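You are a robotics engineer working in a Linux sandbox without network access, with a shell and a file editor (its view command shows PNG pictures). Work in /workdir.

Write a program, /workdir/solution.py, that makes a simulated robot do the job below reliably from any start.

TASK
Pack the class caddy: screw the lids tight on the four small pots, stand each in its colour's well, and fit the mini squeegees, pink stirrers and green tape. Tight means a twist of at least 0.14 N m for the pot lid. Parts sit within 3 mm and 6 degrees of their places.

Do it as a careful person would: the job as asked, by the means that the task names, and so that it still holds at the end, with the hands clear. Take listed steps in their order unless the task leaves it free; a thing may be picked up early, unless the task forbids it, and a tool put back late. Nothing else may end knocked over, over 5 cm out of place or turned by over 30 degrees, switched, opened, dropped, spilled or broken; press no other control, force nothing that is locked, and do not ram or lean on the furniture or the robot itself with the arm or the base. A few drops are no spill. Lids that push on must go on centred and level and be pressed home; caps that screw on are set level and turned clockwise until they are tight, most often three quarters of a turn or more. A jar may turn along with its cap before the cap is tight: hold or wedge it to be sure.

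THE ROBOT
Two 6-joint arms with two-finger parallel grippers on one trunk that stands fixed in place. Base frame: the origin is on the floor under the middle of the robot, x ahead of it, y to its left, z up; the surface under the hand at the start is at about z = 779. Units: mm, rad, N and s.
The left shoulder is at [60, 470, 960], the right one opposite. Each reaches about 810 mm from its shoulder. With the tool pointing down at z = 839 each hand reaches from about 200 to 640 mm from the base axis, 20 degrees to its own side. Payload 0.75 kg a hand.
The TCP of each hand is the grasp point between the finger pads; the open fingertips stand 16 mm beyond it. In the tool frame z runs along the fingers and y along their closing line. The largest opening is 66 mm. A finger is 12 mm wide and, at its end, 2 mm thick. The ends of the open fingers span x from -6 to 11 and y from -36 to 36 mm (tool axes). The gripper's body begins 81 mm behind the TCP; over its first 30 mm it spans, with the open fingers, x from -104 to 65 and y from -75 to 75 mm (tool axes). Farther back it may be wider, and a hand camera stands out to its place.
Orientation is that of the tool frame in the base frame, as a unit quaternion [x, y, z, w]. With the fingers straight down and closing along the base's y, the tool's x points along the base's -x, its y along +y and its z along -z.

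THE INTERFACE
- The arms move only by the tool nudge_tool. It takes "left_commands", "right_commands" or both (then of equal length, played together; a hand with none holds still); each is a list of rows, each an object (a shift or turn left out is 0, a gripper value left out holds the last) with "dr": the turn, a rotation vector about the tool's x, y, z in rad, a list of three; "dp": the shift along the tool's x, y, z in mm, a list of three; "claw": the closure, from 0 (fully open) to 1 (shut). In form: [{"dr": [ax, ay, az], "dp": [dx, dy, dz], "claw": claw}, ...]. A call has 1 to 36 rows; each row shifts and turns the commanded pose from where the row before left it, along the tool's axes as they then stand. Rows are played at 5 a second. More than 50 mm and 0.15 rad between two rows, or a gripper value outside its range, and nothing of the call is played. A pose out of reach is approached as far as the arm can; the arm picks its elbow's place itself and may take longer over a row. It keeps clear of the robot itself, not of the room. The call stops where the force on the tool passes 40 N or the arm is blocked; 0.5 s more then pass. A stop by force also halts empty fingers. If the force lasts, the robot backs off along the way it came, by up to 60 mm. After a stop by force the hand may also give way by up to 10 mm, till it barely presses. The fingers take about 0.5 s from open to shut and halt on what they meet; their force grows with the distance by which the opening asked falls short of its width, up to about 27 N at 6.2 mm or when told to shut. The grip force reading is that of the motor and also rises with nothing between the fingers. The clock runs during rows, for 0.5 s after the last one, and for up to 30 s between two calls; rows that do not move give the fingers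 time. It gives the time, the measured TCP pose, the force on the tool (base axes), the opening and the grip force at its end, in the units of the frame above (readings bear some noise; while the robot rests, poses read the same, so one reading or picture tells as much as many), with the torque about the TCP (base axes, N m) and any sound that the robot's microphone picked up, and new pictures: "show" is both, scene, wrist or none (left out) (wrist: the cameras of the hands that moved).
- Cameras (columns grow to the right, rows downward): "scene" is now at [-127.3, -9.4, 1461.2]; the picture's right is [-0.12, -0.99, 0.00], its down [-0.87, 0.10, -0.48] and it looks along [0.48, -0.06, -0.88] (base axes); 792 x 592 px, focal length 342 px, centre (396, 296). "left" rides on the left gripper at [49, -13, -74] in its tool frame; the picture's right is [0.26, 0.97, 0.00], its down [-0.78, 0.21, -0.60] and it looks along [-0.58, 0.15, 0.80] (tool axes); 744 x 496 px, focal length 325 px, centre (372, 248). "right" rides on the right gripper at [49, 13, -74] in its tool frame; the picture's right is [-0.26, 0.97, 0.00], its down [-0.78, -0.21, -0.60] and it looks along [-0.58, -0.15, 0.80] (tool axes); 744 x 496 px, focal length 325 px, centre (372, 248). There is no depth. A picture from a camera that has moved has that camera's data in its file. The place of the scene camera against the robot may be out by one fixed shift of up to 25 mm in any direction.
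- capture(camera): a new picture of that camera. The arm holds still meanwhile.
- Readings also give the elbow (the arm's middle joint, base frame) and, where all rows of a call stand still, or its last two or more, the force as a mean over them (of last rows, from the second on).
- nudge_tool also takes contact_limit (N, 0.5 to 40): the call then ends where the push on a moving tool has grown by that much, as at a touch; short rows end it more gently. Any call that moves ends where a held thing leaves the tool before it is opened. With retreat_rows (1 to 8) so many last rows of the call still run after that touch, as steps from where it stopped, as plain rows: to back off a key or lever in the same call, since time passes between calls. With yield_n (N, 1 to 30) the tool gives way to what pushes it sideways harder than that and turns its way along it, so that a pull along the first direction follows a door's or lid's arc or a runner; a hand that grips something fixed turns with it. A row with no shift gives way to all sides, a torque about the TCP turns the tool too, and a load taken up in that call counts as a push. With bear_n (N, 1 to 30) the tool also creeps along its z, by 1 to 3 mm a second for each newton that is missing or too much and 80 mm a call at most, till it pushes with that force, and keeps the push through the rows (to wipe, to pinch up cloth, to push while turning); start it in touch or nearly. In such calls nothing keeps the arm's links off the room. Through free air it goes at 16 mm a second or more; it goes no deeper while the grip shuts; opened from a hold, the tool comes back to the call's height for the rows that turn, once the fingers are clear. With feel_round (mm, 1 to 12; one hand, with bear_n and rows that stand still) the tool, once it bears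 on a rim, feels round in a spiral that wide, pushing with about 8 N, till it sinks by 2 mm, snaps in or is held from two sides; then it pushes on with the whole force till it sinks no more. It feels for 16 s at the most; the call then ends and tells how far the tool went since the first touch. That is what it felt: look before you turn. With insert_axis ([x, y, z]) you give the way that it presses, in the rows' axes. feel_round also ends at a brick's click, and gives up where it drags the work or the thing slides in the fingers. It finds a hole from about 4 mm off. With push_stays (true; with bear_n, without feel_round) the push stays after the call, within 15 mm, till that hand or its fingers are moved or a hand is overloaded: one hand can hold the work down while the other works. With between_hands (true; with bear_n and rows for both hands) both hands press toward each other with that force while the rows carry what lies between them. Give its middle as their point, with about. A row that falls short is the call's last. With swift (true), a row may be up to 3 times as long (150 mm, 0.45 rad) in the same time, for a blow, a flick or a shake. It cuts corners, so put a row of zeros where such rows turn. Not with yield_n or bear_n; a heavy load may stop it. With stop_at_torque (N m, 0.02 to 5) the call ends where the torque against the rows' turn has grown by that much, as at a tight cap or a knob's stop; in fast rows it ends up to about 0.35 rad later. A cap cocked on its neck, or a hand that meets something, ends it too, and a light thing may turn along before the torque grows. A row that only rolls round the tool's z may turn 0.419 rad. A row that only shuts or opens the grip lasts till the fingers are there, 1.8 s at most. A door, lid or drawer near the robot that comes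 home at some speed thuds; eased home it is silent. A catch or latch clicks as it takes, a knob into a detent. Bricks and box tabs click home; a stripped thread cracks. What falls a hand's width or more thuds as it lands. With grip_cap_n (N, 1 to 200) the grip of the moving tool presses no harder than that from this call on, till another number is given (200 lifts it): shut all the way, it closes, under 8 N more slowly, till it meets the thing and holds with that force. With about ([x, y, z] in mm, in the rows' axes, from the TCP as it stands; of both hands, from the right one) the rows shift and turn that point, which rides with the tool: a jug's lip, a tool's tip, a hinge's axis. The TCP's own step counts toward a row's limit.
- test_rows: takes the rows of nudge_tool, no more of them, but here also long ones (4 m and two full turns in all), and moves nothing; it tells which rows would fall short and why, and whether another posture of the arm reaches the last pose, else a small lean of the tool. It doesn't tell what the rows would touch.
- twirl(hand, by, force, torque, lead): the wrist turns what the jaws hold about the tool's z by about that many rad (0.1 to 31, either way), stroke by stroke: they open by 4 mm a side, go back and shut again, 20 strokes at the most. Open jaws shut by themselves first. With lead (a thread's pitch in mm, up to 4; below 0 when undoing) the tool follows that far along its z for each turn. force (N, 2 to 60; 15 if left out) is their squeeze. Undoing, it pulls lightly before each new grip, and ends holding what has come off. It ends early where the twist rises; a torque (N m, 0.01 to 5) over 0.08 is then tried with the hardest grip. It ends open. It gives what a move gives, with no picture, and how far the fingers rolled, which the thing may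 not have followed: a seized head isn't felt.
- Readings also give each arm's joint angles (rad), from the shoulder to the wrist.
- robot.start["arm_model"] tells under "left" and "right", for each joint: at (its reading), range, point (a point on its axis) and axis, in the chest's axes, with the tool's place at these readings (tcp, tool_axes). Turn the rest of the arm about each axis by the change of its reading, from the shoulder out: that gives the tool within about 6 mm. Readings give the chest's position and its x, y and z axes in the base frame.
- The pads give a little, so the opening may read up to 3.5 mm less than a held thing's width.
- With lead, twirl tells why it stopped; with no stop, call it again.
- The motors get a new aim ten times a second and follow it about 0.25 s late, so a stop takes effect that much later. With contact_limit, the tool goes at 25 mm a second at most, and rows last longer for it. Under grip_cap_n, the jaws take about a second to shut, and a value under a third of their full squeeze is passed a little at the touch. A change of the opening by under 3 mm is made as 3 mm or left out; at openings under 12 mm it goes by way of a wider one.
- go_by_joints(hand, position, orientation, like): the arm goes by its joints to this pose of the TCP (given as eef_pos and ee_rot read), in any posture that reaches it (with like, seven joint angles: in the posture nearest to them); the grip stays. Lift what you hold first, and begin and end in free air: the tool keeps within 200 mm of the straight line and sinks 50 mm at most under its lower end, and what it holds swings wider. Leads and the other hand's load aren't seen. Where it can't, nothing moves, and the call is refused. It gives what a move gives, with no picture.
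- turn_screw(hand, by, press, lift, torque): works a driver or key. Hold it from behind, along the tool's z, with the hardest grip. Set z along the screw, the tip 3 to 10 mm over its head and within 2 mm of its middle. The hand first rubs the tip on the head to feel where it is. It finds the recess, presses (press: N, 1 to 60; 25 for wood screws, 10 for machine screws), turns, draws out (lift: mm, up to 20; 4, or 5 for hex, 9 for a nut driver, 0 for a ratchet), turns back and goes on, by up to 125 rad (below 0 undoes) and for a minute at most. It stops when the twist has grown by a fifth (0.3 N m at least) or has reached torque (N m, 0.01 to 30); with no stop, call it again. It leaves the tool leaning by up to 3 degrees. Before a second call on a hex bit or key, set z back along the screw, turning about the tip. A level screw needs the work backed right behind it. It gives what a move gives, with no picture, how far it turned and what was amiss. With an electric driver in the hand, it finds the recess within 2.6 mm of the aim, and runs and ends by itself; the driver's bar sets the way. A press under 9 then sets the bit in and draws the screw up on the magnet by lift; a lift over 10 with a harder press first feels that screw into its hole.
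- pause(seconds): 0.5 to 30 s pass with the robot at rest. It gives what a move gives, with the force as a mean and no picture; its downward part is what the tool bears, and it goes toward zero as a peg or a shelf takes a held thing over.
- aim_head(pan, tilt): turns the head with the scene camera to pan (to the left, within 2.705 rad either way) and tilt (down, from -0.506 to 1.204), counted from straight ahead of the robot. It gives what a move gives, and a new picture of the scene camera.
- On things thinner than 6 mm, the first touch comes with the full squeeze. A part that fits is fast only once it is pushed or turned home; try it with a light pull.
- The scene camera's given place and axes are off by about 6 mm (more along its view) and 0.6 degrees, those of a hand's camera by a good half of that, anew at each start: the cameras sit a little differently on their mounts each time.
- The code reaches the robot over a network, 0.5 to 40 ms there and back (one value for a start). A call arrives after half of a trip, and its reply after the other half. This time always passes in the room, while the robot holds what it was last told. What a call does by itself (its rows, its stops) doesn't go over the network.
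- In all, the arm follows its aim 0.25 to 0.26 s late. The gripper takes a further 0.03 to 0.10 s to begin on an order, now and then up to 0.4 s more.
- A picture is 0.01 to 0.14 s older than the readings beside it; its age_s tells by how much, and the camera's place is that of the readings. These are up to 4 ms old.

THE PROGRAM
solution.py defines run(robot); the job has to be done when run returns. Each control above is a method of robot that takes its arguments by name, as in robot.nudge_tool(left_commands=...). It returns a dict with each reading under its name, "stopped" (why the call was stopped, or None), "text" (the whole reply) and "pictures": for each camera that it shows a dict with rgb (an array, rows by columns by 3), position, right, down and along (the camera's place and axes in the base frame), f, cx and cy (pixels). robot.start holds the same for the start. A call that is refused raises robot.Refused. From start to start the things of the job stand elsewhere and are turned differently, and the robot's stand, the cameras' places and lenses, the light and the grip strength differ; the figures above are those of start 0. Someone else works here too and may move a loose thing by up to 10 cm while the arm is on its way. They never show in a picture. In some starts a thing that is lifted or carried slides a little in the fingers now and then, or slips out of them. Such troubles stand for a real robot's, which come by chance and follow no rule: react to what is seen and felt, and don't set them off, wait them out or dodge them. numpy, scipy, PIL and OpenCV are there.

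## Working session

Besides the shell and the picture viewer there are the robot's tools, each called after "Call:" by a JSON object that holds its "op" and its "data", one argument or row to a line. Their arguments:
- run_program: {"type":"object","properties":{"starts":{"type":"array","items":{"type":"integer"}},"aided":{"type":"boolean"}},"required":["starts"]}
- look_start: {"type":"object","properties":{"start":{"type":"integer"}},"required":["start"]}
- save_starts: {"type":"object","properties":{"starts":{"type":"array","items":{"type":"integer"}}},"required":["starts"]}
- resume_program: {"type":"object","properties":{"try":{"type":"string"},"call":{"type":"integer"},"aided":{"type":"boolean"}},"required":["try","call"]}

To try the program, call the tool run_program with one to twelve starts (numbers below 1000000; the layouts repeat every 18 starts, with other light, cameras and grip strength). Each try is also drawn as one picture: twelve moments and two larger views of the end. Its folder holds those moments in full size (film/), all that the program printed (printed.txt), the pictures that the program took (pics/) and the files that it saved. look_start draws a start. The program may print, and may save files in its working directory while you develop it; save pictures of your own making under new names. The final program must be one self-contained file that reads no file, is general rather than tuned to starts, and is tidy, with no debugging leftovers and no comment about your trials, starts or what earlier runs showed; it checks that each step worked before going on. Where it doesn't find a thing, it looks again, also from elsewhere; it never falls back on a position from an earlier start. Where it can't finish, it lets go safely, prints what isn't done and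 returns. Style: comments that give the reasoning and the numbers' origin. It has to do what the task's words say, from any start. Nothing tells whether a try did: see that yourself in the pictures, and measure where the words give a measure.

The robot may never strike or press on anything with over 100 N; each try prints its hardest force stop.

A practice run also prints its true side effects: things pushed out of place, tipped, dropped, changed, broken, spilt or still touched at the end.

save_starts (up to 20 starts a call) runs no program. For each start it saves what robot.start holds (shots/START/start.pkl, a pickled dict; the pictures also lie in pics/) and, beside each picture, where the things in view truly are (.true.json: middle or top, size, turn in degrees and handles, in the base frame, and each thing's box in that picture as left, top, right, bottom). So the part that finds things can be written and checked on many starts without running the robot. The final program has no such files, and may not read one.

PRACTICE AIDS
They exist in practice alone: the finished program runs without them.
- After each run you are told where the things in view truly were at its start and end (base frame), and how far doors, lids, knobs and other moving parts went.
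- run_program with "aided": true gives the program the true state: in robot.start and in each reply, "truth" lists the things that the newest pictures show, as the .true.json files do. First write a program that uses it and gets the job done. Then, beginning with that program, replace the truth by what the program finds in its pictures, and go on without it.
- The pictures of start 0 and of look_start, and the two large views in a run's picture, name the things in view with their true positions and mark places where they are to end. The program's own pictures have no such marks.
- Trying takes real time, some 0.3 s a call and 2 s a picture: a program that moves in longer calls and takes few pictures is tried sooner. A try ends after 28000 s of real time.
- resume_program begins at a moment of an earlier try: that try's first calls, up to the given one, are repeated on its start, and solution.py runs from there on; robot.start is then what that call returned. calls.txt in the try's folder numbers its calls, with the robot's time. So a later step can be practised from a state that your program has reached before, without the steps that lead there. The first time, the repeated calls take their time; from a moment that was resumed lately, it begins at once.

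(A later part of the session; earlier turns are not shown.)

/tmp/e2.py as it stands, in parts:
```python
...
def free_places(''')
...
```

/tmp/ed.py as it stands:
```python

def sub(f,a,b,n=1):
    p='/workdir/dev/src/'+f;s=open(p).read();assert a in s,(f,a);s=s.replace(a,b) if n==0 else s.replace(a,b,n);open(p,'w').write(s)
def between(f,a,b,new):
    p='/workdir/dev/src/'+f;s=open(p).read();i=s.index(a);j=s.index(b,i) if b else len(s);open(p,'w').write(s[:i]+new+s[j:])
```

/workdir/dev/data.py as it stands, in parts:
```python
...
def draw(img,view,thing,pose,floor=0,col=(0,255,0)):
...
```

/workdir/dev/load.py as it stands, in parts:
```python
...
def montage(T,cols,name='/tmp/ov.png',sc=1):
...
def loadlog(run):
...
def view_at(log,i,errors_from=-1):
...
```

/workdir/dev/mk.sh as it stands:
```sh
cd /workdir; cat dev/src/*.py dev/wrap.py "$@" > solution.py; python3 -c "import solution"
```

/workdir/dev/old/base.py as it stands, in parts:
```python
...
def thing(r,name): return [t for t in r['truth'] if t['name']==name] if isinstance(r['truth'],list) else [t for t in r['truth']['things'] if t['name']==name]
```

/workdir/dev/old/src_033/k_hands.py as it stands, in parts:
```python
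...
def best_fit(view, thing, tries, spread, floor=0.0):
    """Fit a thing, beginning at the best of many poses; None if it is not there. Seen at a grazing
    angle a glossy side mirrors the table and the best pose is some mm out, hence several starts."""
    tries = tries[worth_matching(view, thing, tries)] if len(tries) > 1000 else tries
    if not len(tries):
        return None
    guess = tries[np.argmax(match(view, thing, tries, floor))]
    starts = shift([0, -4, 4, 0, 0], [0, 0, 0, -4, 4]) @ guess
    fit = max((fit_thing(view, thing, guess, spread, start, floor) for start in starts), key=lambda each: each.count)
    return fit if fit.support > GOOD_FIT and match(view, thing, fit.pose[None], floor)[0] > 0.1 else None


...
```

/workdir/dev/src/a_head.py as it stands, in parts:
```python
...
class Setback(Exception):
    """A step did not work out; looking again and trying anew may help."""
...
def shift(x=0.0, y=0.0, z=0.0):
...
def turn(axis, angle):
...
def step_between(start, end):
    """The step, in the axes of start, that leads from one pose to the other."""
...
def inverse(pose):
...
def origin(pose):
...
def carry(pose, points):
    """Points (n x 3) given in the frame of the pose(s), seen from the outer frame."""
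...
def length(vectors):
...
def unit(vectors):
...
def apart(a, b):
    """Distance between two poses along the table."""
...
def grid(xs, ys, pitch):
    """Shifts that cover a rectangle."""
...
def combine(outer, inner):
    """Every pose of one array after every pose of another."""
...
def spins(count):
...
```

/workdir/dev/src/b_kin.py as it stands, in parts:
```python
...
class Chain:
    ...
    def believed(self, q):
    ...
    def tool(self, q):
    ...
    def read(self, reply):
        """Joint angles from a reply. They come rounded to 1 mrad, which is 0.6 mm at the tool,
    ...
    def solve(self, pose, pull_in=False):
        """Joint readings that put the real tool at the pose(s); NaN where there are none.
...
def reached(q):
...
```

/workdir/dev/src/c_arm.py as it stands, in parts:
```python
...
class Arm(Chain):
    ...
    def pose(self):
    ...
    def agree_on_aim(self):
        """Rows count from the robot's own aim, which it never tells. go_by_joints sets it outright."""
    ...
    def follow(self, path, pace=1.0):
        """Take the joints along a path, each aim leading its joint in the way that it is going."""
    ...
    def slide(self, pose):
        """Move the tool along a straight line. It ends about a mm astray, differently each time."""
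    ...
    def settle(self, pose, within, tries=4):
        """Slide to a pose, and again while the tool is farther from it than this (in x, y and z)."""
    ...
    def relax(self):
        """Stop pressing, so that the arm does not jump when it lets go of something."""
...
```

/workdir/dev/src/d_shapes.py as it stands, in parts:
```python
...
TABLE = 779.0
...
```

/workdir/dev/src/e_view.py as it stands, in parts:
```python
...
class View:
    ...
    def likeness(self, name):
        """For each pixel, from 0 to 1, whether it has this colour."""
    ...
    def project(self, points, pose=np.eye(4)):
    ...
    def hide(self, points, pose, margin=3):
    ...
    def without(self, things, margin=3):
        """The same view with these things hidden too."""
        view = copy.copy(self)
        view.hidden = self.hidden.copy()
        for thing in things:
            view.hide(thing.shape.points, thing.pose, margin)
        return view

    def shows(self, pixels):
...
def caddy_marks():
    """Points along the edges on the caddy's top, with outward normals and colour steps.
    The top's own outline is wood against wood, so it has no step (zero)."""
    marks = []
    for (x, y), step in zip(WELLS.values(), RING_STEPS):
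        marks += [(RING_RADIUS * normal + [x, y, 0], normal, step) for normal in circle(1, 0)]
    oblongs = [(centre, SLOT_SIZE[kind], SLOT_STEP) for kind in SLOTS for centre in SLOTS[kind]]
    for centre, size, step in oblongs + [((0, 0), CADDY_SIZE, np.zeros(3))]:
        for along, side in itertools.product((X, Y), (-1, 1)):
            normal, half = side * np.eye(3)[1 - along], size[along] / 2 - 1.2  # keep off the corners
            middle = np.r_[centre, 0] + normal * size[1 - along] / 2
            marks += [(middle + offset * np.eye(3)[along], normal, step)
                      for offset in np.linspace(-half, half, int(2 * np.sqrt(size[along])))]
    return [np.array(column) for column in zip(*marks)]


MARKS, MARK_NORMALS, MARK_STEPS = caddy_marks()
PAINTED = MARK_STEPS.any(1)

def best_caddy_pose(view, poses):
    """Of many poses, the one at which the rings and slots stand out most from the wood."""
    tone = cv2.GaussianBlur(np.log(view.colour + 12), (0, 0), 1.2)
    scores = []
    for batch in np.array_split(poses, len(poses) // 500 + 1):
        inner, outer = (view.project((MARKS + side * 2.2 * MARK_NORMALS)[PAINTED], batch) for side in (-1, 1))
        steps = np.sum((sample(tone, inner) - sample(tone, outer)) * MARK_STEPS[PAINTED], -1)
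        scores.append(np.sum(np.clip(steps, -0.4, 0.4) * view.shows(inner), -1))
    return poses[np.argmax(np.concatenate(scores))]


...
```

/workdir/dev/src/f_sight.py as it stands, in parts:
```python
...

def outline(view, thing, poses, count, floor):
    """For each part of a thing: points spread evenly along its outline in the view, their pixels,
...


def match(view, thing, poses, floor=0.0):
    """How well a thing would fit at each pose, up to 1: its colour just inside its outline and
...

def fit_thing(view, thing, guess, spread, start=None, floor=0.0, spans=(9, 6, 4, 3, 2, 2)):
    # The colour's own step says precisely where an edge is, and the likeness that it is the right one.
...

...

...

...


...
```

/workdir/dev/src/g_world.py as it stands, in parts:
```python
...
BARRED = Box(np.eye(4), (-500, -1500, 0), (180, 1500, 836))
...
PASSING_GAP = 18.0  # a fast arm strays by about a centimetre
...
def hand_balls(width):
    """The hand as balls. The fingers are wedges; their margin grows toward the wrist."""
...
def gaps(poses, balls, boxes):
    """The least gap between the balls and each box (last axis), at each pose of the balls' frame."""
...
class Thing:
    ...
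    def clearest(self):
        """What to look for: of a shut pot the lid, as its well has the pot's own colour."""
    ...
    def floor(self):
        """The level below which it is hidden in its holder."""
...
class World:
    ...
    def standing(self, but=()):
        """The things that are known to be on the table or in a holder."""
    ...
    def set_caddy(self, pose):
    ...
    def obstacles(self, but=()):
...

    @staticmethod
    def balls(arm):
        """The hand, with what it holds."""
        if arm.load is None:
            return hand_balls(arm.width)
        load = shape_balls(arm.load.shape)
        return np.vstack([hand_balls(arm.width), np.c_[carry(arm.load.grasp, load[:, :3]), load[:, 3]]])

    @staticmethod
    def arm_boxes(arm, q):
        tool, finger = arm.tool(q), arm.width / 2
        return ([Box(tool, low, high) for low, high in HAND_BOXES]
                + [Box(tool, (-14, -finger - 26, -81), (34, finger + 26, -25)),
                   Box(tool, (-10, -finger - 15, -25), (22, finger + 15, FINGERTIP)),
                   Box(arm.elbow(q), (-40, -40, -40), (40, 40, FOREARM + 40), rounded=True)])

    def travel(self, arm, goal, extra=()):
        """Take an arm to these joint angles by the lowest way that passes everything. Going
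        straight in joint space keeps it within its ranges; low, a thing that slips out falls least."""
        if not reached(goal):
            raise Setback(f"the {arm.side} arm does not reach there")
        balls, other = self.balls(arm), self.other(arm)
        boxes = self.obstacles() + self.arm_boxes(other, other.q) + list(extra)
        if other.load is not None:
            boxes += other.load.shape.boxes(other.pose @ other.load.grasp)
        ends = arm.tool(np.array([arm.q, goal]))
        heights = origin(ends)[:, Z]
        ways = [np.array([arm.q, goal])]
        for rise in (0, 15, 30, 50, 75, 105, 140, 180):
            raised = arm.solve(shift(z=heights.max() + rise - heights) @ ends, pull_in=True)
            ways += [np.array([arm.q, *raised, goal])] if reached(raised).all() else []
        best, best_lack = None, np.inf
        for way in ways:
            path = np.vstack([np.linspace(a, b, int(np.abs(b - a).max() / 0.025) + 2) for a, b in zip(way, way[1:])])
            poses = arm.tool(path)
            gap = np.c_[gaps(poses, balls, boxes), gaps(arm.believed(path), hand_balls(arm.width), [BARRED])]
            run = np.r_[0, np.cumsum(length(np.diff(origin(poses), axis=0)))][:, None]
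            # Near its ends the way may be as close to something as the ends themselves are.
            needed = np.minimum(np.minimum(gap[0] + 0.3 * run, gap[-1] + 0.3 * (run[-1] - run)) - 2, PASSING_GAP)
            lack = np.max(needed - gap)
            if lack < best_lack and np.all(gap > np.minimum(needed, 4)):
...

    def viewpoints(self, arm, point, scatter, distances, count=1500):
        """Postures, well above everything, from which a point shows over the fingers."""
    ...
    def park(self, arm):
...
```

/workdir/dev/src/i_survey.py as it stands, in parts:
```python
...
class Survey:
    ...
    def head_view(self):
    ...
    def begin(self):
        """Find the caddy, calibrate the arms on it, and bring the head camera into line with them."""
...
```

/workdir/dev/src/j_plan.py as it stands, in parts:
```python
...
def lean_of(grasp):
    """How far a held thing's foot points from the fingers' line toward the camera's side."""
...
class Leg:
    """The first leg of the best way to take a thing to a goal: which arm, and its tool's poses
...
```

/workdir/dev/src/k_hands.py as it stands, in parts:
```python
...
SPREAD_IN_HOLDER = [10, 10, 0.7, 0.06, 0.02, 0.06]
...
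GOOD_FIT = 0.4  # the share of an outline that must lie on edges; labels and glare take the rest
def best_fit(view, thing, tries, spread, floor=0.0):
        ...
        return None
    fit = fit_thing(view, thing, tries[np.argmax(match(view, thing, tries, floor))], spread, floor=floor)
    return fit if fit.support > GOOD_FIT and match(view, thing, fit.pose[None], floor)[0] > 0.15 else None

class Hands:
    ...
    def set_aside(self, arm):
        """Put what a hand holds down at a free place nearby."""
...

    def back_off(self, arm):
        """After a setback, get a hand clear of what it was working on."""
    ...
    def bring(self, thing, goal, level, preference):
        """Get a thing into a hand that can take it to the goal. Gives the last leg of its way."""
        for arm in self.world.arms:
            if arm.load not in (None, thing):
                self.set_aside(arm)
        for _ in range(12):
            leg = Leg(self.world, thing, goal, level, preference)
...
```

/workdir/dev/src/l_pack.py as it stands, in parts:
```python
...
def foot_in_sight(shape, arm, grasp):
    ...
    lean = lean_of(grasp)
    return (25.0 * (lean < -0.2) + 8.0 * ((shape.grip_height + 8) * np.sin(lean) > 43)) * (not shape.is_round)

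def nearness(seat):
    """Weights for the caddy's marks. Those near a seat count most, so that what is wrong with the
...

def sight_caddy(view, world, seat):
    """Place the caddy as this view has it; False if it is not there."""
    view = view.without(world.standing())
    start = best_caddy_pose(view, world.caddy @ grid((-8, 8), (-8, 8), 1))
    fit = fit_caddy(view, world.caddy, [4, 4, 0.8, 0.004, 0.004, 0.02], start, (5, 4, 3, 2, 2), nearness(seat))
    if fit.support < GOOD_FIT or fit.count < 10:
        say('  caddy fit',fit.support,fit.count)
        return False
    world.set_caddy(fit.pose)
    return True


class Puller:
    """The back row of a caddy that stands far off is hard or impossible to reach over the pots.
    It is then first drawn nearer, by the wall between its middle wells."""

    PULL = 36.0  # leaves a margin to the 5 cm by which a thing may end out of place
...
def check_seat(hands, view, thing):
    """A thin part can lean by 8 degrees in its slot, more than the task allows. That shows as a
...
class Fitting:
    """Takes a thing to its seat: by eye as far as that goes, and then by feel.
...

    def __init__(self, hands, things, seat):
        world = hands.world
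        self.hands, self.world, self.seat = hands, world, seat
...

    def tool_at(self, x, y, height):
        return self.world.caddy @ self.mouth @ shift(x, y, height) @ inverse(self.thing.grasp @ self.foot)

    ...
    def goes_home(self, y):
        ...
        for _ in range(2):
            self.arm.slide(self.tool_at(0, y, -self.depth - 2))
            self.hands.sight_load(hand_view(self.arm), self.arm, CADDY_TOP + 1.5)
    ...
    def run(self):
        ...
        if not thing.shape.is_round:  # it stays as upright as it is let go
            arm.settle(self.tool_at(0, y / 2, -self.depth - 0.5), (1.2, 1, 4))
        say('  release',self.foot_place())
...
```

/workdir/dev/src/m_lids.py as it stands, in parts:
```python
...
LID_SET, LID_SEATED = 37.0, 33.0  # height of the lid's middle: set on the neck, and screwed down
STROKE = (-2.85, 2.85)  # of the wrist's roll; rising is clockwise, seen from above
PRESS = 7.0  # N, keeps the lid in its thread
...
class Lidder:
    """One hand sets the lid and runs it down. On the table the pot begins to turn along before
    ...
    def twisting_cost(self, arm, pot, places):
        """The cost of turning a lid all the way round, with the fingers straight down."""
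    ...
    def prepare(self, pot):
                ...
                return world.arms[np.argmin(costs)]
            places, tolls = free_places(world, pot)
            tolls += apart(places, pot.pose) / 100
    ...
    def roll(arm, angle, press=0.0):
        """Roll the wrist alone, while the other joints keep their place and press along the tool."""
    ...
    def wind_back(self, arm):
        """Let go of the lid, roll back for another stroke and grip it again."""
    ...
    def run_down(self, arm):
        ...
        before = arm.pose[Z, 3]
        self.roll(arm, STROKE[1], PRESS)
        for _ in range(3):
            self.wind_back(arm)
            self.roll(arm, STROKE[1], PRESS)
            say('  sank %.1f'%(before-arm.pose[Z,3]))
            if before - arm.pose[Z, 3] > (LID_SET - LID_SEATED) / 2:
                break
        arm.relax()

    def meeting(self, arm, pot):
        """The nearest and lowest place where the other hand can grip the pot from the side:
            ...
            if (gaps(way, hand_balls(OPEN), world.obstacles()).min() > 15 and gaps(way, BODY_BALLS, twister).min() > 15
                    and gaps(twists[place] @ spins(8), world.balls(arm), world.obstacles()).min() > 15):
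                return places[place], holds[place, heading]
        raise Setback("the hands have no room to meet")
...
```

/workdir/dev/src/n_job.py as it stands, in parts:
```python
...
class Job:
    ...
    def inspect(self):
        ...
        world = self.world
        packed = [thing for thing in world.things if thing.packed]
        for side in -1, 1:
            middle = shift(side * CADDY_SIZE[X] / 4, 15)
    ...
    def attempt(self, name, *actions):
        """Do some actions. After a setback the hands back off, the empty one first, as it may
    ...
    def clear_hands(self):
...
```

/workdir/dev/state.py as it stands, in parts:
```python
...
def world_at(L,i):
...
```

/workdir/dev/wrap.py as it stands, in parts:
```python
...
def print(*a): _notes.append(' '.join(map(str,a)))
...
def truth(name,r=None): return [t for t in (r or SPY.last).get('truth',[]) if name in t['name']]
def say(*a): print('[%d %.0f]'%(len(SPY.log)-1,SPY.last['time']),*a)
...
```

```bash
cd /workdir; cp -r dev/src dev/old/src_034; cat > /tmp/e1.py <<'EOF'
exec(open('/tmp/ed.py').read())
between('g_world.py','    def travel(self, arm, goal, extra=()):','    def viewpoints(','''    @staticmethod
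    def ways(arm, goal):
        """Ways to some joint angles, the plainest first: straight, over the top, or drawn back toward
        the shoulder. Going straight in joint space keeps the arm within its ranges."""
        ends = arm.tool(np.array([arm.q, goal]))
        heights, homeward = origin(ends)[:, Z], unit(arm.shoulder[:2] - origin(ends)[:, :2])
        # The lowest comes first, so that a thing that slips out falls least.
        rises = [heights.max() + rise - heights for rise in (0, 15, 30, 50, 75, 105, 140, 180)]
        detours = [shift(z=rise) @ ends for rise in rises]
        for rise in np.zeros(2), rises[0], rises[3]:
            drawn = shift(*130 * homeward.T, rise) @ ends
            detours += [drawn[1:], drawn[:1], drawn]
        between = (arm.solve(detour, pull_in=True) for detour in detours)
        return [np.array([arm.q, goal])] + [np.array([arm.q, *each, goal]) for each in between if reached(each).all()]

    def free_way(self, arm, goal, boxes):
        """The first way that passes all the boxes well, else the one that does best; None if none does."""
        best, best_lack, balls = None, np.inf, self.balls(arm)
        for way in self.ways(arm, goal):
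            path = np.vstack([np.linspace(a, b, int(np.abs(b - a).max() / 0.025) + 2) for a, b in zip(way, way[1:])])
            poses = arm.tool(path)
            gap = np.c_[gaps(poses, balls, boxes), gaps(arm.believed(path), hand_balls(arm.width), [BARRED])]
            run = np.r_[0, np.cumsum(length(np.diff(origin(poses), axis=0)))][:, None]
            # Near its ends the way may be as close to something as the ends themselves are.
            needed = np.minimum(np.minimum(gap[0] + 0.3 * run, gap[-1] + 0.3 * (run[-1] - run)) - 2, PASSING_GAP)
            lack = np.max(needed - gap)
            if lack < best_lack and np.all(gap > np.minimum(needed, 4)):
                best, best_lack = way, lack
            if best_lack <= 0:
                break
        return best

    def travel(self, arm, goal, extra=()):
        """Take an arm to these joint angles, past everything."""
        if not reached(goal):
            raise Setback(f"the {arm.side} arm does not reach there")
        other = self.other(arm)
        boxes = self.obstacles() + self.arm_boxes(other, other.q) + list(extra)
        if other.load is not None:
            boxes += other.load.shape.boxes(other.pose @ other.load.grasp)
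        way = self.free_way(arm, goal, boxes)
        if way is None:
            raise Setback(f"the {arm.side} arm has no free way")
        # The arm trails its aim and would cut the corners, so each leg is a move of its own.
        for before, q in zip(way, way[1:]):
            if np.abs(q - before).max() > 0.001:
                arm.follow([q], pace=0.7 if arm.load else 1.0)

''')
sub('m_lids.py','''                    and gaps(twists[place] @ spins(8), world.balls(arm), world.obstacles()).min() > 15):''','''                    and gaps(twists[place] @ spins(8), world.balls(arm), world.obstacles()).min() > 15
                    and world.free_way(holder, holder.solve(way[-1]), world.obstacles() + twister) is not None):''')
EOF
python3 /tmp/e1.py; sh dev/mk.sh; cat > /tmp/t1.py <<'EOF'
exec(open('/workdir/dev/state.py').read())
import time
for run,i in (('034_start8',211),('034_start3',99),('034_start3',251),('034_start3',365),('034_start18',274)):
    L=loadlog(run);w=world_at(L,i)
    arm=[a for a in w.arms if a.load][0];holder=w.other(arm);pot=arm.load
    t=time.time();ld=Lidder(Hands(w));place,hold=ld.meeting(arm,pot)
    print(run,i,arm.side,origin(place),origin(arm.pose@pot.grasp),'%.1fs'%(time.time()-t))
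    hold=shift(*origin(arm.pose@pot.grasp))@hold
    goal=holder.solve(hold@shift(z=-70))
    way=w.free_way(holder,goal,w.obstacles()+w.arm_boxes(arm,arm.q)+pot.shape.boxes(arm.pose@pot.grasp))
    print(None if way is None else origin(holder.tool(way)))
EOF
python3 /tmp/t1.py; python3 dev/trace.py 034_start3 172 181
```

```text
034_start8 211 right [ 450. -100.  942.] [ 451.04 -101.    936.11] 0.1s
[[ 368.56  413.9  1074.24]
 [ 315.86   37.69  912.11]
 [ 382.07  -74.19  912.11]]
034_start3 99 left [400.  50. 922.] [398.66  50.05 920.33] 0.1s
[[ 364.55 -412.23 1073.36]
 [ 265.33  -72.25 1073.36]
 [ 324.97   43.27  896.33]]
034_start3 251 left [400. 100. 922.] [400.88  99.59 921.95] 0.1s
[[ 364.01 -412.36 1075.29]
 [ 274.81  -47.35 1075.29]
 [ 333.71   68.54  897.95]]
034_start3 365 left [400.  50. 922.] [400.16  49.23 919.68] 0.1s
[[ 363.6  -412.72 1073.97]
 [ 266.49  -72.89 1073.97]
 [ 326.47   42.45  895.68]]
034_start18 274 left [400.  50. 942.] [400.24  50.28 936.44] 0.2s
[[ 367.85 -414.7  1073.41]
 [ 266.66  -71.88 1073.41]
 [ 326.56   43.5   912.44]]
172 l et_aside.put_down.let_go 2 [379.2  50.1 825.3] lead [  0 -22  -8   0   1   0] F [ 7 -9  0] w 52.6
173 l let_go.slide.follow 5 [378.6  50.5 874.3] lead [  1 -33 -22   0   7   0] F [ 1 -1 -6] w 52.6
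174 l prepare.bring.pick 2 [379.1  50.2 877.1] lead [  0 -32 -14   0  -2  -1] F [-2  0 -6] w 63.7
175 l pick.travel.follow 7 [567.  156.  851.7] lead [ -5  -3 -28   3   0   2] F [-15  10   0] w 63.7
176 capture bring.pick.hand_view
177 l pick.slide.follow 2 [571.6 151.5 823.7] lead [ -2  -2 -27  -5   0   8] F [-16   9   2] w 63.7
178 l settle.slide.follow 2 [574.  150.1 806. ] lead [  4  -5 -21  -2  -4  -3] F [-17   9   2] w 63.7
179 l prepare.bring.pick 2 [576.1 149.5 806. ] lead [  3  -9 -14  -1   0  -1] F [-17  11   1] w 42.6
180 l pick.slide.follow 1 [576.6 149.3 821.5] lead [  2 -52   0  -1  -9  -3] F [ 2 -1 -6] w 42.6
181 r run.work.attempt 1 [ 364.1 -412.3 1075.2] lead [ -1 -10  -8   0   0   0] F [0 0 0] w 65.9
```

```bash
cd /workdir; cat > /tmp/t1.py <<'EOF'
exec(open('/workdir/dev/state.py').read())
import time
for run,i in (('034_start3',180),('034_start3',452)):
    L=loadlog(run);w=world_at(L,i)
    arm=[a for a in w.arms if a.load][0];pot=arm.load;ld=Lidder(Hands(w))
    places, tolls = free_places(w, pot)
    tolls += apart(places, pot.pose) / 100
    tolls += np.min([ld.twisting_cost(a, pot, places) for a in w.arms], 0)
    leg=Leg(w,pot,places[np.argmin(tolls)],TABLE,any_grip)
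    goal=arm.solve(shift(z=20)@leg.pose@inverse(pot.grasp))
    print(arm.q,goal,origin(arm.pose),origin(arm.tool(goal)),lean_of(pot.grasp))
    other=w.other(arm);boxes=w.obstacles()+w.arm_boxes(other,other.q)
    way=w.free_way(arm,goal,boxes)
    print(None if way is None else origin(arm.tool(way)),len(w.ways(arm,goal)))
    ends=arm.tool(np.array([arm.q,goal]))
    for rise in (0,15,30,50): print(arm.solve(shift(z=rise+origin(ends)[:,Z].max()-origin(ends)[:,Z])@ends,pull_in=True))
    print(gaps(ends,w.balls(arm),boxes).round(0))
EOF
python3 /tmp/t1.py
```

```text
[-0.54  0.98  0.78 -0.05  1.22 -0.06] [-0.84  0.5   1.68  0.06  0.82 -0.69] [576.57 149.27 821.47] [380.67 124.82 825.53] 0.13691573205569876
[[576.57 149.27 821.47]
 [576.57 149.27 875.53]
 [380.67 124.82 875.53]
 [380.67 124.82 825.53]] 18
[[-0.54  0.98  0.77 -0.05  1.23 -0.06]
 [-0.84  0.5   1.68  0.06  0.82 -0.69]]
[[-0.54  0.96  0.75 -0.05  1.26 -0.06]
 [-0.84  0.47  1.67  0.05  0.86 -0.69]]
[[-0.54  0.95  0.72 -0.05  1.3  -0.06]
 [-0.84  0.45  1.65  0.05  0.9  -0.68]]
[[-0.54  0.94  0.68 -0.05  1.36 -0.06]
 [-0.84  0.42  1.63  0.05  0.95 -0.67]]
[[ 15. 333. 108. 345. 210. 145. 137.  65.  62.  27.  27. 239. 397. 304. 366. 363. 353. 350. 430. 421. 418. 410. 536. 492. 513. 552. 534. 492. 493. 560.]
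 [ 19. 145. 109. 345. 249.  28.  24.  37.  38. 157. 151. 174. 332. 232. 353. 350. 363. 360. 418. 409. 427. 418. 486. 436. 486. 479. 485. 431. 430. 510.]]
[-0.59  0.96  0.87 -0.24  0.94 -2.65] [-0.7   0.68  1.41 -0.24  0.66 -2.71] [571.18  78.91 820.69] [477.75  78.9  822.44] -0.3862945674299281
[[571.18  78.91 820.69]
 [571.18  78.91 822.44]
 [477.75  78.9  822.44]
 [477.75  78.9  822.44]] 18
[[-0.59  0.96  0.86 -0.24  0.94 -2.65]
 [-0.7   0.68  1.41 -0.24  0.66 -2.71]]
[[-0.59  0.94  0.85 -0.24  0.98 -2.66]
 [-0.7   0.65  1.4  -0.23  0.7  -2.72]]
[[-0.59  0.93  0.83 -0.23  1.01 -2.67]
 [-0.7   0.63  1.39 -0.23  0.73 -2.73]]
[[-0.59  0.91  0.8  -0.23  1.06 -2.68]
 [-0.7   0.6   1.37 -0.22  0.78 -2.74]]
[[ 17. 315.  38. 305. 165. 119. 110. 117. 110.  56.  52. 260. 326. 322. 317. 313. 390. 381. 380. 371. 492. 448. 474. 507. 492. 447. 447. 524.]
 [ 19. 225.  35. 312. 178.  51.  45.  69.  58.  32.  25. 223. 326. 322. 322. 320. 391. 381. 389. 379. 479. 430. 466. 480. 477. 427. 427. 509.]]
```

```bash
cd /workdir; cat > /tmp/e2.py <<'EOF'
exec(open('/tmp/ed.py').read())
sub('k_hands.py','''    def back_off(self, arm):''','''    def hold_nothing_but(self, thing):
        for arm in self.world.arms:
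            if arm.load not in (None, thing):
                self.set_aside(arm)

    def back_off(self, arm):''')
sub('k_hands.py','''        for arm in self.world.arms:
            if arm.load not in (None, thing):
                self.set_aside(arm)
        for _ in range(12):''','''        self.hold_nothing_but(thing)
        for _ in range(12):''')
sub('m_lids.py','''            places, tolls = free_places(world, pot)''','''            hands.hold_nothing_but(pot)
            places, tolls = free_places(world, pot)''')
sub('m_lids.py','''        self.roll(arm, STROKE[1], PRESS)
        for _ in range(3):
            self.wind_back(arm)
            self.roll(arm, STROKE[1], PRESS)
            say('  sank %.1f'%(before-arm.pose[Z,3]))
            if before - arm.pose[Z, 3] > (LID_SET - LID_SEATED) / 2:
                break
        arm.relax()
''','''        for stroke in range(4):
            self.roll(arm, STROKE[1], PRESS)
            sunk = before - arm.pose[Z, 3]
            say('  sank %.1f'%sunk)
            self.wind_back(arm)
            if stroke > 0 and sunk > (LID_SET - LID_SEATED) / 2:
                break
''')
sub('n_job.py','''        packed = [thing for thing in world.things if thing.packed]
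''','''        self.hands.hold_nothing_but(None)
        packed = [thing for thing in world.things if thing.packed]
''')
sub('n_job.py','''        for arm in self.world.arms:
            if arm.load is not None:
                self.hands.set_aside(arm)
            self.world.park(arm)''','''        self.hands.hold_nothing_but(None)
        for arm in self.world.arms:
            self.world.park(arm)''')
EOF
python3 /tmp/e2.py; sh dev/mk.sh; cat dev/multi.py; python3 dev/multi.py 0.8 034_start24:863 034_start27:811 034_start27:825 034_start8:653
```

```text
__name__='x'
exec(open('/workdir/dev/see.py').read())
ims=[]
for s in sys.argv[2:]:
    run,i=s.split(':');L=loadlog(run);i=int(i)
    while not L[i]['pictures']: i-=1
    see(L,[i],float(sys.argv[1]),None,1);ims.append(cv2.imread('/tmp/ov.png')[...,::-1])
montage(ims,min(len(ims),int(1860//ims[0].shape[1])))
```

View /tmp/ov.png

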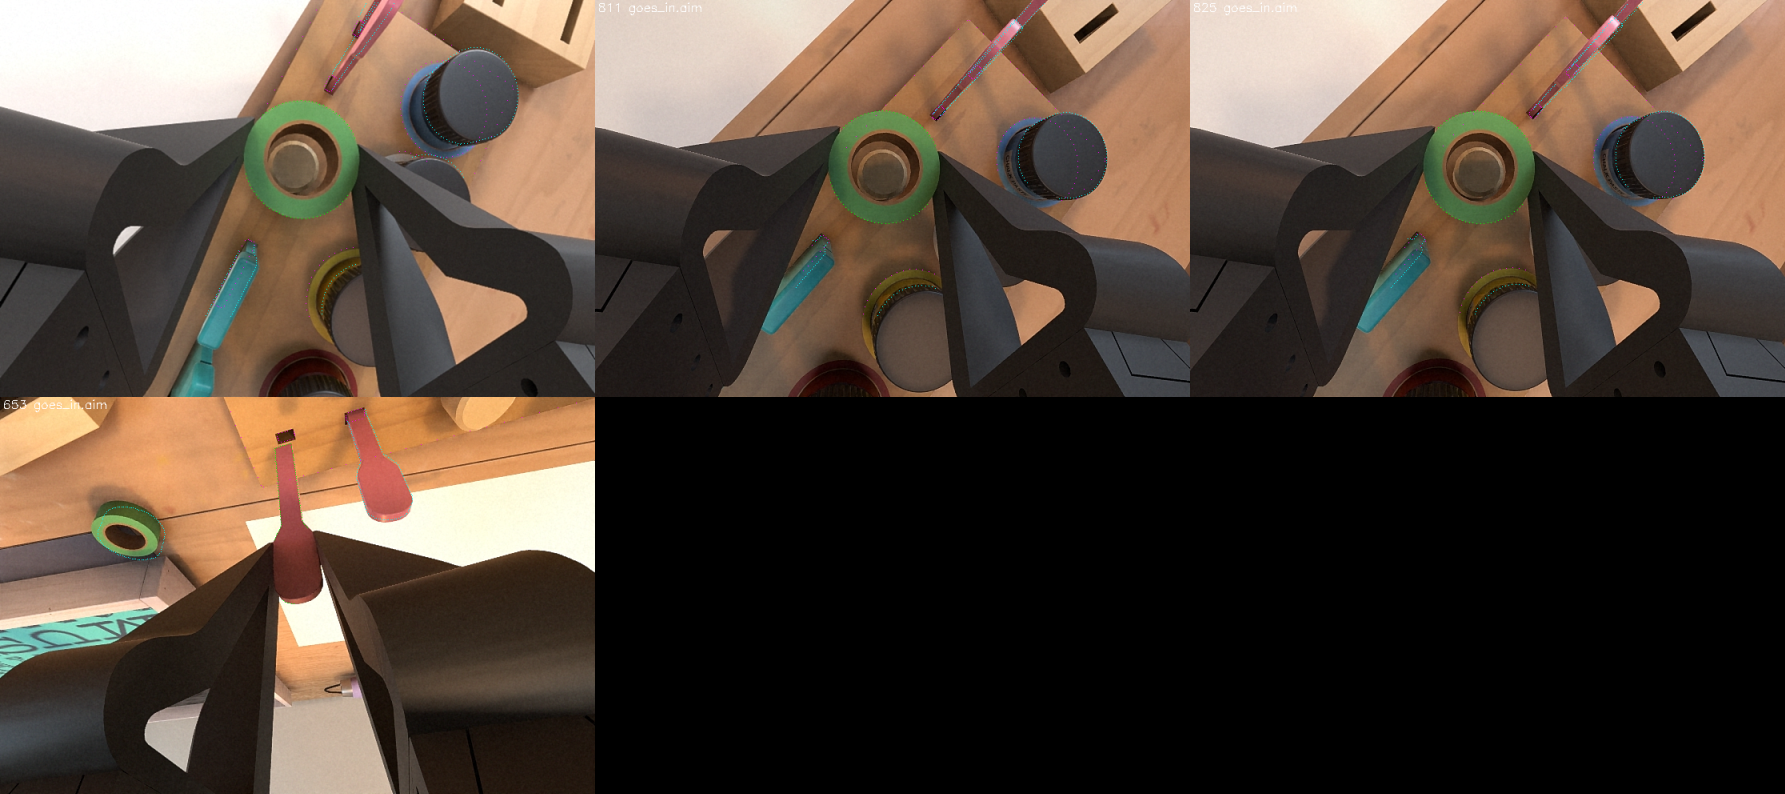

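```bash
cd /workdir; cat dev/load.py; cat > /tmp/collect_cv.py <<'EOF'
# collect every hand view that went to sight_caddy
exec(open('/workdir/dev/state.py').read())
import pickle
out=[]
for run in sorted(glob.glob('/workdir/runs/03[1-4]_*')):
    run=run.split('/')[-1];L=loadlog(run)
    for i,r in enumerate(L):
        if r['name']=='capture' and ('aim' in r['stack'] or 'inspect' in r['stack'] or r['stack'][-3:-1]==['run','hand_view'] and 'pack' in r['stack']):
            out.append((run,i,'.'.join(r['stack'][-4:-1])))
pickle.dump(out,open('/tmp/cv.pkl','wb'));print(len(out),Counter(x[2] for x in out))
EOF
python3 /tmp/collect_cv.py
```

```text
import glob,pickle,sys,time,json,os
for _f in sorted(glob.glob('/workdir/dev/src/*.py')): exec(compile(open(_f).read(),_f,'exec'))
np.set_printoptions(precision=2,suppress=True,linewidth=200)
def montage(T,cols,name='/tmp/ov.png',sc=1):
    T=[cv2.resize(t,None,fx=sc,fy=sc,interpolation=cv2.INTER_AREA if sc<1 else cv2.INTER_CUBIC) if sc!=1 else t for t in T]
    h,w=max(t.shape[0] for t in T),max(t.shape[1] for t in T)
    T=[cv2.copyMakeBorder(t,0,h-t.shape[0],0,w-t.shape[1],0) for t in T]
    while len(T)%cols: T.append(T[0]*0)
    cv2.imwrite(name,np.vstack([np.hstack(T[i:i+cols]) for i in range(0,len(T),cols)])[...,::-1])
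def loadlog(run):
    if not run.startswith('/'): run=sorted(glob.glob('/workdir/runs/'+run))[0]
    return pickle.load(open(run+'/log.pkl','rb'))
def pic(r,c=None):
    p=dict(r['pictures'][c or next(iter(r['pictures']))]);p['rgb']=cv2.imdecode(p['jpg'],1);return p
class FakeRobot:
    def __init__(s,start): s.start=start
def arm_at(log,i,side,errors_from=-1):
    a=Arm(FakeRobot(log[0]),side);j=i
    while 'left_eef_pos' not in log[j]: j-=1
    a.take_in(log[j]);a.set_errors(log[errors_from]['arms'][side]['errors']);return a

def view_at(log,i,errors_from=-1):
    side=next(iter(log[i]['pictures']));a=arm_at(log,i,side,errors_from);a.robot.capture=lambda camera:{'pictures':{side:pic(log[i])}};return a,hand_view(a)
327 Counter({'run.goes_in.aim': 232, 'attempt.inspect.look_down_on': 68, 'pack.run.aim': 27})
```

```bash
cd /workdir; cat > /tmp/e3.py <<'EOF'
exec(open('/tmp/ed.py').read())
sub('e_view.py','''            view.hide(thing.shape.points, thing.pose, margin)
''','''            points = carry(thing.pose, thing.shape.points)
            view.hide(np.maximum(points, [-np.inf, -np.inf, thing.floor()]), np.eye(4), margin)
''')
sub('e_view.py','int(2 * np.sqrt(size[along]))','int(3 * np.sqrt(size[along]) if step.any() else size[along] / 8)')
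sub('e_view.py','''def best_caddy_pose(view, poses):
    """Of many poses, the one at which the rings and slots stand out most from the wood."""''','''def best_caddy_pose(view, poses, use=PAINTED):
    """Of many poses, the one at which the rings and slots stand out most from the wood."""''')
sub('e_view.py','''(MARKS + side * 2.2 * MARK_NORMALS)[PAINTED], batch)''','''(MARKS + side * 2.2 * MARK_NORMALS)[use], batch)''')
sub('e_view.py','''* MARK_STEPS[PAINTED], -1)''','''* MARK_STEPS[use], -1)''')
between('l_pack.py','def sight_caddy(','class Puller','''def sight_caddy(view, world, seat):
    """Place the caddy as this view has it; False if it is not there."""
    view = view.without(world.standing())
    starts, showing = [world.caddy], PAINTED & view.shows(view.project(MARKS, world.caddy))
    if showing.any():
        starts.append(best_caddy_pose(view, world.caddy @ grid((-8, 8), (-8, 8), 1), showing))
    fit = max((fit_caddy(view, world.caddy, [4, 4, 0.8, 0.004, 0.004, 0.02], start, (5, 4, 3, 2, 2), nearness(seat))
               for start in starts), key=lambda each: each.count)
    if fit.support < GOOD_FIT or fit.count < 12:
        say('  caddy fit',fit.support,fit.count)
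        return False
    world.set_caddy(fit.pose)
    return True


''')
EOF
python3 /tmp/e3.py; cat > /tmp/ev_cv.py <<'EOF'
exec(open('/workdir/dev/state.py').read())
say=lambda *a:None
items=pickle.load(open('/tmp/cv.pkl','rb'));last=None;rows=[]
_F=fit_caddy;fits=[]
def fit_caddy(*a,**k):
    f=_F(*a,**k);fits.append(f);return f
for run,i,st in items:
    if run!=last: L=loadlog(run);last=run
    w=world_at(L,i);a,v=view_at(L,i);a=[x for x in w.arms if x.side==a.side][0]
    nxt=L[i+1]['world']
    if a.load is not None:
        g=[x[4] for x in nxt['things'] if x[4] is not None];g=g[0] if g else a.load.grasp
        v.hide(a.load.shape.points,a.pose@g);p=a.pose@g
    else: p=a.pose@shift(z=57)
    seats=[s for t in w.things for s in t.seats]
    seat=min(seats,key=lambda s:apart(w.caddy@s,p))
    if 'inspect' in st: seat=shift(np.sign((inverse(w.caddy)@v.camera)[0,3])*62,15)
    c0=w.caddy;fits.clear();ok=sight_caddy(v,w,seat);f=max(fits,key=lambda f:f.count)
    d=step_between(c0@seat,w.caddy@seat);do=step_between(c0@seat,nxt['caddy']@seat)
    rows.append((run,i,st,a.load.kind if a.load else '-',ok,f.support,f.count,d[:2],do[:2]))
    if not ok or length(d[:2]-do[:2])>0.7 or length(d[:2])>3 or f.support<0.6: print(*rows[-1][:5],'%.2f'%f.support,*rows[-1][6:])
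print(len(rows),np.percentile([r[5] for r in rows],[5,25,50]),np.percentile([r[6] for r in rows],[5,25,50]))
EOF
python3 /tmp/ev_cv.py
```

```text
031_start22 128 pack.run.aim squeegee True 0.89 66 [-1.98 -3.64] [-2.12 -3.18]
031_start22 259 pack.run.aim stirrer False 0.38 20 [ 0. -0.] [0.75 0.95]
031_start22 282 pack.run.aim stirrer False 0.00 0 [0. 0.] [0. 0.]
031_start22 359 pack.run.aim stirrer True 0.78 14 [0.44 0.96] [-0.  0.]
031_start22 368 pack.run.aim stirrer False 0.00 0 [-0.  0.] [-0.  0.]
032_start19 77 run.goes_in.aim squeegee True 0.58 48 [-0.07 -0.05] [-0.1  -0.04]
032_start24 96 run.goes_in.aim squeegee True 0.62 24 [0.67 0.18] [-0.18  0.33]
032_start24 166 run.goes_in.aim stirrer False 1.00 11 [0. 0.] [0. 0.]
032_start24 175 run.goes_in.aim stirrer True 0.74 20 [0.91 0.24] [0. 0.]
032_start24 226 run.goes_in.aim stirrer False 0.00 0 [0. 0.] [0. 0.]
032_start24 235 run.goes_in.aim stirrer False 0.00 0 [0. 0.] [0. 0.]
032_start24 244 run.goes_in.aim stirrer False 0.00 0 [0. 0.] [0. 0.]
032_start24 253 run.goes_in.aim stirrer False 0.00 0 [0. 0.] [0. 0.]
032_start24 262 run.goes_in.aim stirrer False 0.00 0 [0. 0.] [0. 0.]
032_start24 327 run.goes_in.aim squeegee True 1.00 100 [-0.52 -0.04] [-0.5   0.76]
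032_start24 487 run.goes_in.aim squeegee True 0.88 152 [1.97 2.91] [1.99 2.91]
033_start19 1299 run.goes_in.aim squeegee True 0.59 51 [-0.02 -0.29] [-0.01 -0.3 ]
033_start22 1193 run.goes_in.aim stirrer True 1.00 41 [0.26 0.71] [0. 0.]
034_start19 522 run.goes_in.aim pot True 0.59 55 [-0.14  0.05] [-0.15  0.03]
034_start24 569 run.goes_in.aim squeegee True 0.69 51 [-2.55 -1.59] [-2.6  -1.42]
034_start24 617 run.goes_in.aim stirrer True 0.82 14 [1.49 0.25] [0. 0.]
034_start24 863 run.goes_in.aim tape True 0.98 45 [-0.73 -1.27] [0. 0.]
034_start24 865 run.goes_in.aim tape True 1.00 45 [-0.64 -1.27] [0. 0.]
034_start24 875 run.goes_in.aim tape True 1.00 45 [-0.7  -1.25] [0. 0.]
034_start24 877 run.goes_in.aim tape True 0.98 47 [-0.73 -1.29] [0. 0.]
034_start27 578 run.goes_in.aim stirrer False 0.00 0 [0. 0.] [0. 0.]
034_start27 601 run.goes_in.aim stirrer True 0.50 14 [0.09 0.83] [0. 0.]
034_start27 647 run.goes_in.aim stirrer False 0.00 0 [0. 0.] [0. 0.]
034_start27 684 run.goes_in.aim stirrer True 0.50 14 [-0.22 -0.34] [0. 0.]
034_start27 759 run.goes_in.aim stirrer True 0.57 16 [-0.08 -0.02] [0. 0.]
034_start8 629 run.goes_in.aim stirrer True 0.50 28 [ 0.22 -0.05] [ 0.18 -0.03]
034_start8 653 run.goes_in.aim stirrer True 0.50 14 [ 0.12 -0.25] [0. 0.]
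034_start8 662 run.goes_in.aim stirrer True 0.50 14 [-0.09 -0.11] [0. 0.]
034_start8 664 run.goes_in.aim stirrer True 0.50 14 [-0.09  0.11] [0. 0.]
034_start8 673 run.goes_in.aim stirrer True 0.50 14 [ 0.12 -0.14] [0. 0.]
034_start8 675 run.goes_in.aim stirrer True 0.50 14 [ 0.19 -0.09] [0. 0.]
034_start8 695 run.goes_in.aim stirrer True 0.50 14 [ 0.16 -0.29] [0. 0.]
034_start8 697 run.goes_in.aim stirrer True 0.54 15 [-0.21 -0.36] [0. 0.]
034_start8 760 run.goes_in.aim squeegee True 0.58 32 [-0.76 -1.7 ] [-0.74 -1.65]
034_start8 817 run.goes_in.aim squeegee True 0.65 53 [-5.16 -3.8 ] [-5.17 -3.83]
034_start8 852 run.goes_in.aim squeegee True 0.68 41 [-1.53 -4.11] [-1.4  -4.26]
034_start8 884 run.goes_in.aim stirrer True 0.50 28 [-0.02 -0.63] [-0.01 -0.58]
327 [0.5  0.8  0.92] [14. 43. 61.]
```

```bash
cd /workdir; sed -i 's/fit.count < 12:/fit.count < 10:/' dev/src/l_pack.py; cat > /tmp/t1.py <<'EOF'
exec(open('/workdir/dev/state.py').read())
ims=[]
for run,i in (('034_start18',391),('034_start8',1017)):
    L=loadlog(run);w=world_at(L,i);a,v=view_at(L,i);t=w.pots[3];print(L[i]['stack'],origin(t.pose),t.seat is not None,truth(L[i]) if 0 else [ (x['name'],x['centre']) for x in L[i].get('truth',[]) if 'blue' in x['name']])
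    eye=origin(v.camera)
    v2=v.without(o for o in w.standing(but=[t]) if length(origin(o.pose)-eye)<length(origin(t.pose)-eye))
    for vv in v,v2:
        nearby=grid((-24,24),(-24,24),3);tries=combine(nearby,t.pose@turn(Z,np.array([-0.15,0,0.15])));s=t.clearest()
        m=match(vv,s,tries,t.floor());f=fit_thing(vv,s,tries[np.argmax(m)],SPREAD_IN_HOLDER,floor=t.floor())
        print(m.max(),origin(tries[np.argmax(m)]),f.support,f.count,match(vv,s,f.pose[None],t.floor()),origin(f.pose))
    img=v.rgb.copy();img[v2.hidden>0]//=2;draw(img,v2,s,f.pose);ims+=[img,np.dstack([(v.likeness('lid')*255).astype(np.uint8)]*3)]
montage(ims,2,sc=0.8)
EOF
python3 /tmp/t1.py
```

```text
['run', 'run', 'work', 'attempt', 'pack', 'run', 'hand_view'] [401.39 -42.64 819.  ] True [('blue paste pot', [400.0, -43.0, 804.0])]
0.41664166169670913 [401.39 -42.64 819.  ] 0.75 72 [0.36] [400.74 -42.68 819.46]
0.41664166169670913 [401.39 -42.64 819.  ] 0.75 72 [0.36] [400.74 -42.68 819.46]
['run', 'run', 'work', 'attempt', 'inspect', 'look_down_on', 'hand_view'] [ 532.12 -112.44  819.  ] True [('blue paste pot', [533.0, -112.0, 804.0])]
0.14579988901706725 [ 529.12 -112.44  819.  ] 0.14583333333333334 14 [0.12] [ 532.35 -111.96  819.02]
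0.14579988901706725 [ 529.12 -112.44  819.  ] 0.14583333333333334 14 [0.12] [ 532.35 -111.96  819.02]
```

View /tmp/ov.png

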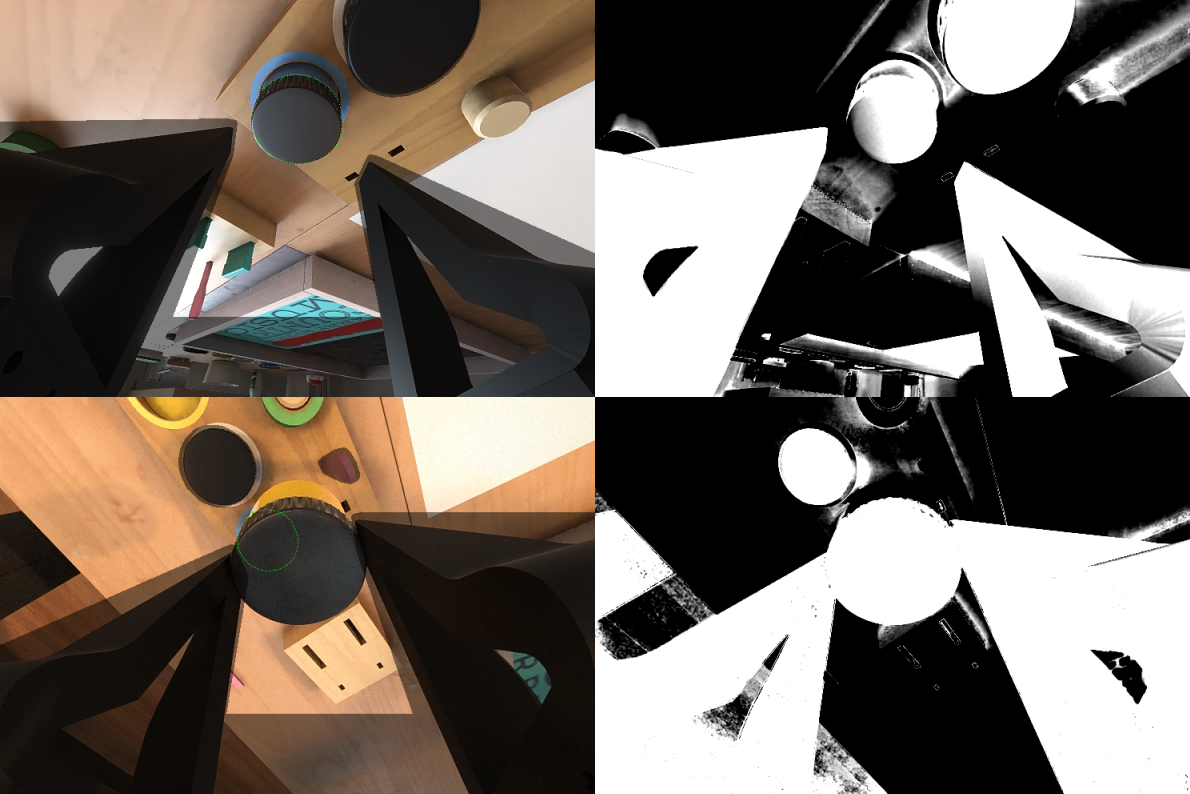

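```bash
cd /workdir; cat > /tmp/t1.py <<'EOF'
exec(open('/workdir/dev/state.py').read())
run,i='034_start18',391
L=loadlog(run);w=world_at(L,i);a,v=view_at(L,i);t=w.pots[3]
print([(x.name,None if x.pose is None else origin(x.pose).round(),x.seat is not None) for x in w.things])
print(sight_caddy(v,w,t.seat),origin(t.pose))
_m=match
def match(*a):
    r=_m(*a);print('match',r.max());return r
_f=fit_thing
def fit_thing(*a,**k):
    r=_f(*a,**k);print('fit',r.support,r.count,origin(r.pose));return r
check_seat(Hands(w),v,t)
EOF
python3 /tmp/t1.py; sed -i 's#/workdir/dev/src/\*#'"'+os.environ.get('SRC','/workdir/dev/src')+'"'/*#' dev/load.py; SRC=/workdir/dev/old/src_034 python3 /tmp/t1.py 2>&1 | tail -5
```

```text
[('red pot', array([422., 136., 819.]), True), ('yellow pot', array([415.,  77., 819.]), True), ('white pot', array([408.,  17., 819.]), True), ('blue pot', array([401., -43., 819.]), True), ('squeegee', array([ 400., -192.,  829.]), False), ('squeegee', array([ 449., -201.,  829.]), False), ('stirrer', array([ 390., -248.,  853.]), False), ('stirrer', array([ 439., -257.,  853.]), False), ('tape', array([ 268., -228.,  786.]), False)]
True [401.04 -42.42 819.  ]
match 0.3786284712716364
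fit 0.3854166666666667 37 [398.65 -37.31 818.55]
    hands.sight(view, thing)
    ~~~~~~~~~~~^^^^^^^^^^^^^
  File "/workdir/dev/old/src_034/k_hands.py", line 50, in sight
    raise Setback(f"the {thing.name} is not where it was seen")
x.Setback: the blue pot is not where it was seenTraceback (most recent call last):
  File "/tmp/t1.py", line 12, in <module>
    check_seat(Hands(w),v,t)
    ~~~~~~~~~~^^^^^^^^^^^^^^
  File "/workdir/dev/src/l_pack.py", line 99, in check_seat
    hands.sight(view, thing)
    ~~~~~~~~~~~^^^^^^^^^^^^^
  File "/workdir/dev/src/k_hands.py", line 50, in sight
    raise Setback(f"the {thing.name} is not where it was seen")
x.Setback: the blue pot is not where it was seen
```

```bash
cd /workdir; cat > /tmp/e4.py <<'EOF'
exec(open('/tmp/ed.py').read())
sub('k_hands.py','''    fit = fit_thing(view, thing, tries[np.argmax(match(view, thing, tries, floor))], spread, floor=floor)
''','''    guess = tries[np.argmax(match(view, thing, tries, floor))]
    # A wide search for edges mends a rough guess, but may lead a good one astray.
    fit = max((fit_thing(view, thing, guess, spread, floor=floor, spans=spans) for spans in (WIDE, WIDE[2:])),
              key=lambda each: each.support)
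''')
sub('f_sight.py','spans=(9, 6, 4, 3, 2, 2)','spans=WIDE')
sub('f_sight.py','''def outline(view''','''WIDE = (9, 6, 4, 3, 2, 2)  # how many pixels a fit searches for edges, round by round


def outline(view''')
sub('l_pack.py','''    return (25.0 * (lean < -0.2) + 8.0 * ((shape.grip_height + 8) * np.sin(lean) > 43)) * (not shape.is_round)''',
'''    hidden, beyond = (-0.8 < lean) & (lean < -0.2), (shape.grip_height + 8) * np.sin(lean) > 43
    return (25.0 * hidden + 14.0 * (beyond | (lean <= -0.8))) * (not shape.is_round)''')
sub('l_pack.py','''    def tool_at(self, x, y, height):
        return self.world.caddy @ self.mouth @ shift(x, y, height) @ inverse(self.thing.grasp @ self.foot)''','''    def tool_at(self, x, y, height, lean=0.0):
        return self.world.caddy @ self.mouth @ shift(x, y, height) @ turn(X, -lean) @ inverse(self.thing.grasp @ self.foot)''')
sub('l_pack.py','''            self.arm.slide(self.tool_at(0, y, -self.depth - 2))''','''            self.arm.slide(self.tool_at(0, y + self.WALL, -self.depth - 2, self.LEAN))''')
sub('l_pack.py','''            arm.settle(self.tool_at(0, y / 2, -self.depth - 0.5), (1.2, 1, 4))''','''            arm.settle(self.tool_at(0, y / 2 + self.WALL, -self.depth - 0.5, self.LEAN), (1.2, 1, 4))''')
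sub('l_pack.py','''
    def __init__(self, hands, things, seat):''','''    WALL, LEAN = 0.0, 0.0

    def __init__(self, hands, things, seat):''')
EOF
python3 /tmp/e4.py; cat > dev/exp/lean.py <<'EOF'
SETS=[(1.2,0.9),(-1.2,-0.9),(1.2,1.8),(-1.2,-1.8),(2.2,1.2),(-2.2,-1.2)]
def main(robot):
    j=Job(robot);w=j.world
    for a in w.arms: a.agree_on_aim()
    j.survey.begin()
    j.attempt('pull',j.survey.update,j.puller.run)
    for things in w.squeegees,w.stirrers:
        seat=things[0].seats[int(robot.start['left_eef_pos'][0]*10)%2];bad=True
        for k in range(12):
            lean,Fitting.WALL=SETS[k%len(SETS)];Fitting.LEAN=np.radians(lean)
            say('SET',lean,Fitting.WALL)
            if bad: j.attempt('look',j.survey.update)
            for t in things: t.packed=False
            j.attempt('x',partial(j.pack,things,seat))
            bad=not any(t.seat is seat for t in things)
    j.clear_hands();j.survey.head_view()
EOF
sh dev/mk.sh dev/exp/lean.py; python3 /tmp/t1.py | tail -3
```

```text
match 0.3786284712716364
fit 0.3854166666666667 37 [398.65 -37.31 818.55]
fit 0.20833333333333334 20 [398.18 -39.53 819.09]
Traceback (most recent call last):
  File "/tmp/t1.py", line 12, in <module>
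    check_seat(Hands(w),v,t)
    ~~~~~~~~~~^^^^^^^^^^^^^^
  File "/workdir/dev/src/l_pack.py", line 100, in check_seat
    hands.sight(view, thing)
    ~~~~~~~~~~~^^^^^^^^^^^^^
  File "/workdir/dev/src/k_hands.py", line 53, in sight
    raise Setback(f"the {thing.name} is not where it was seen")
x.Setback: the blue pot is not where it was seen
```

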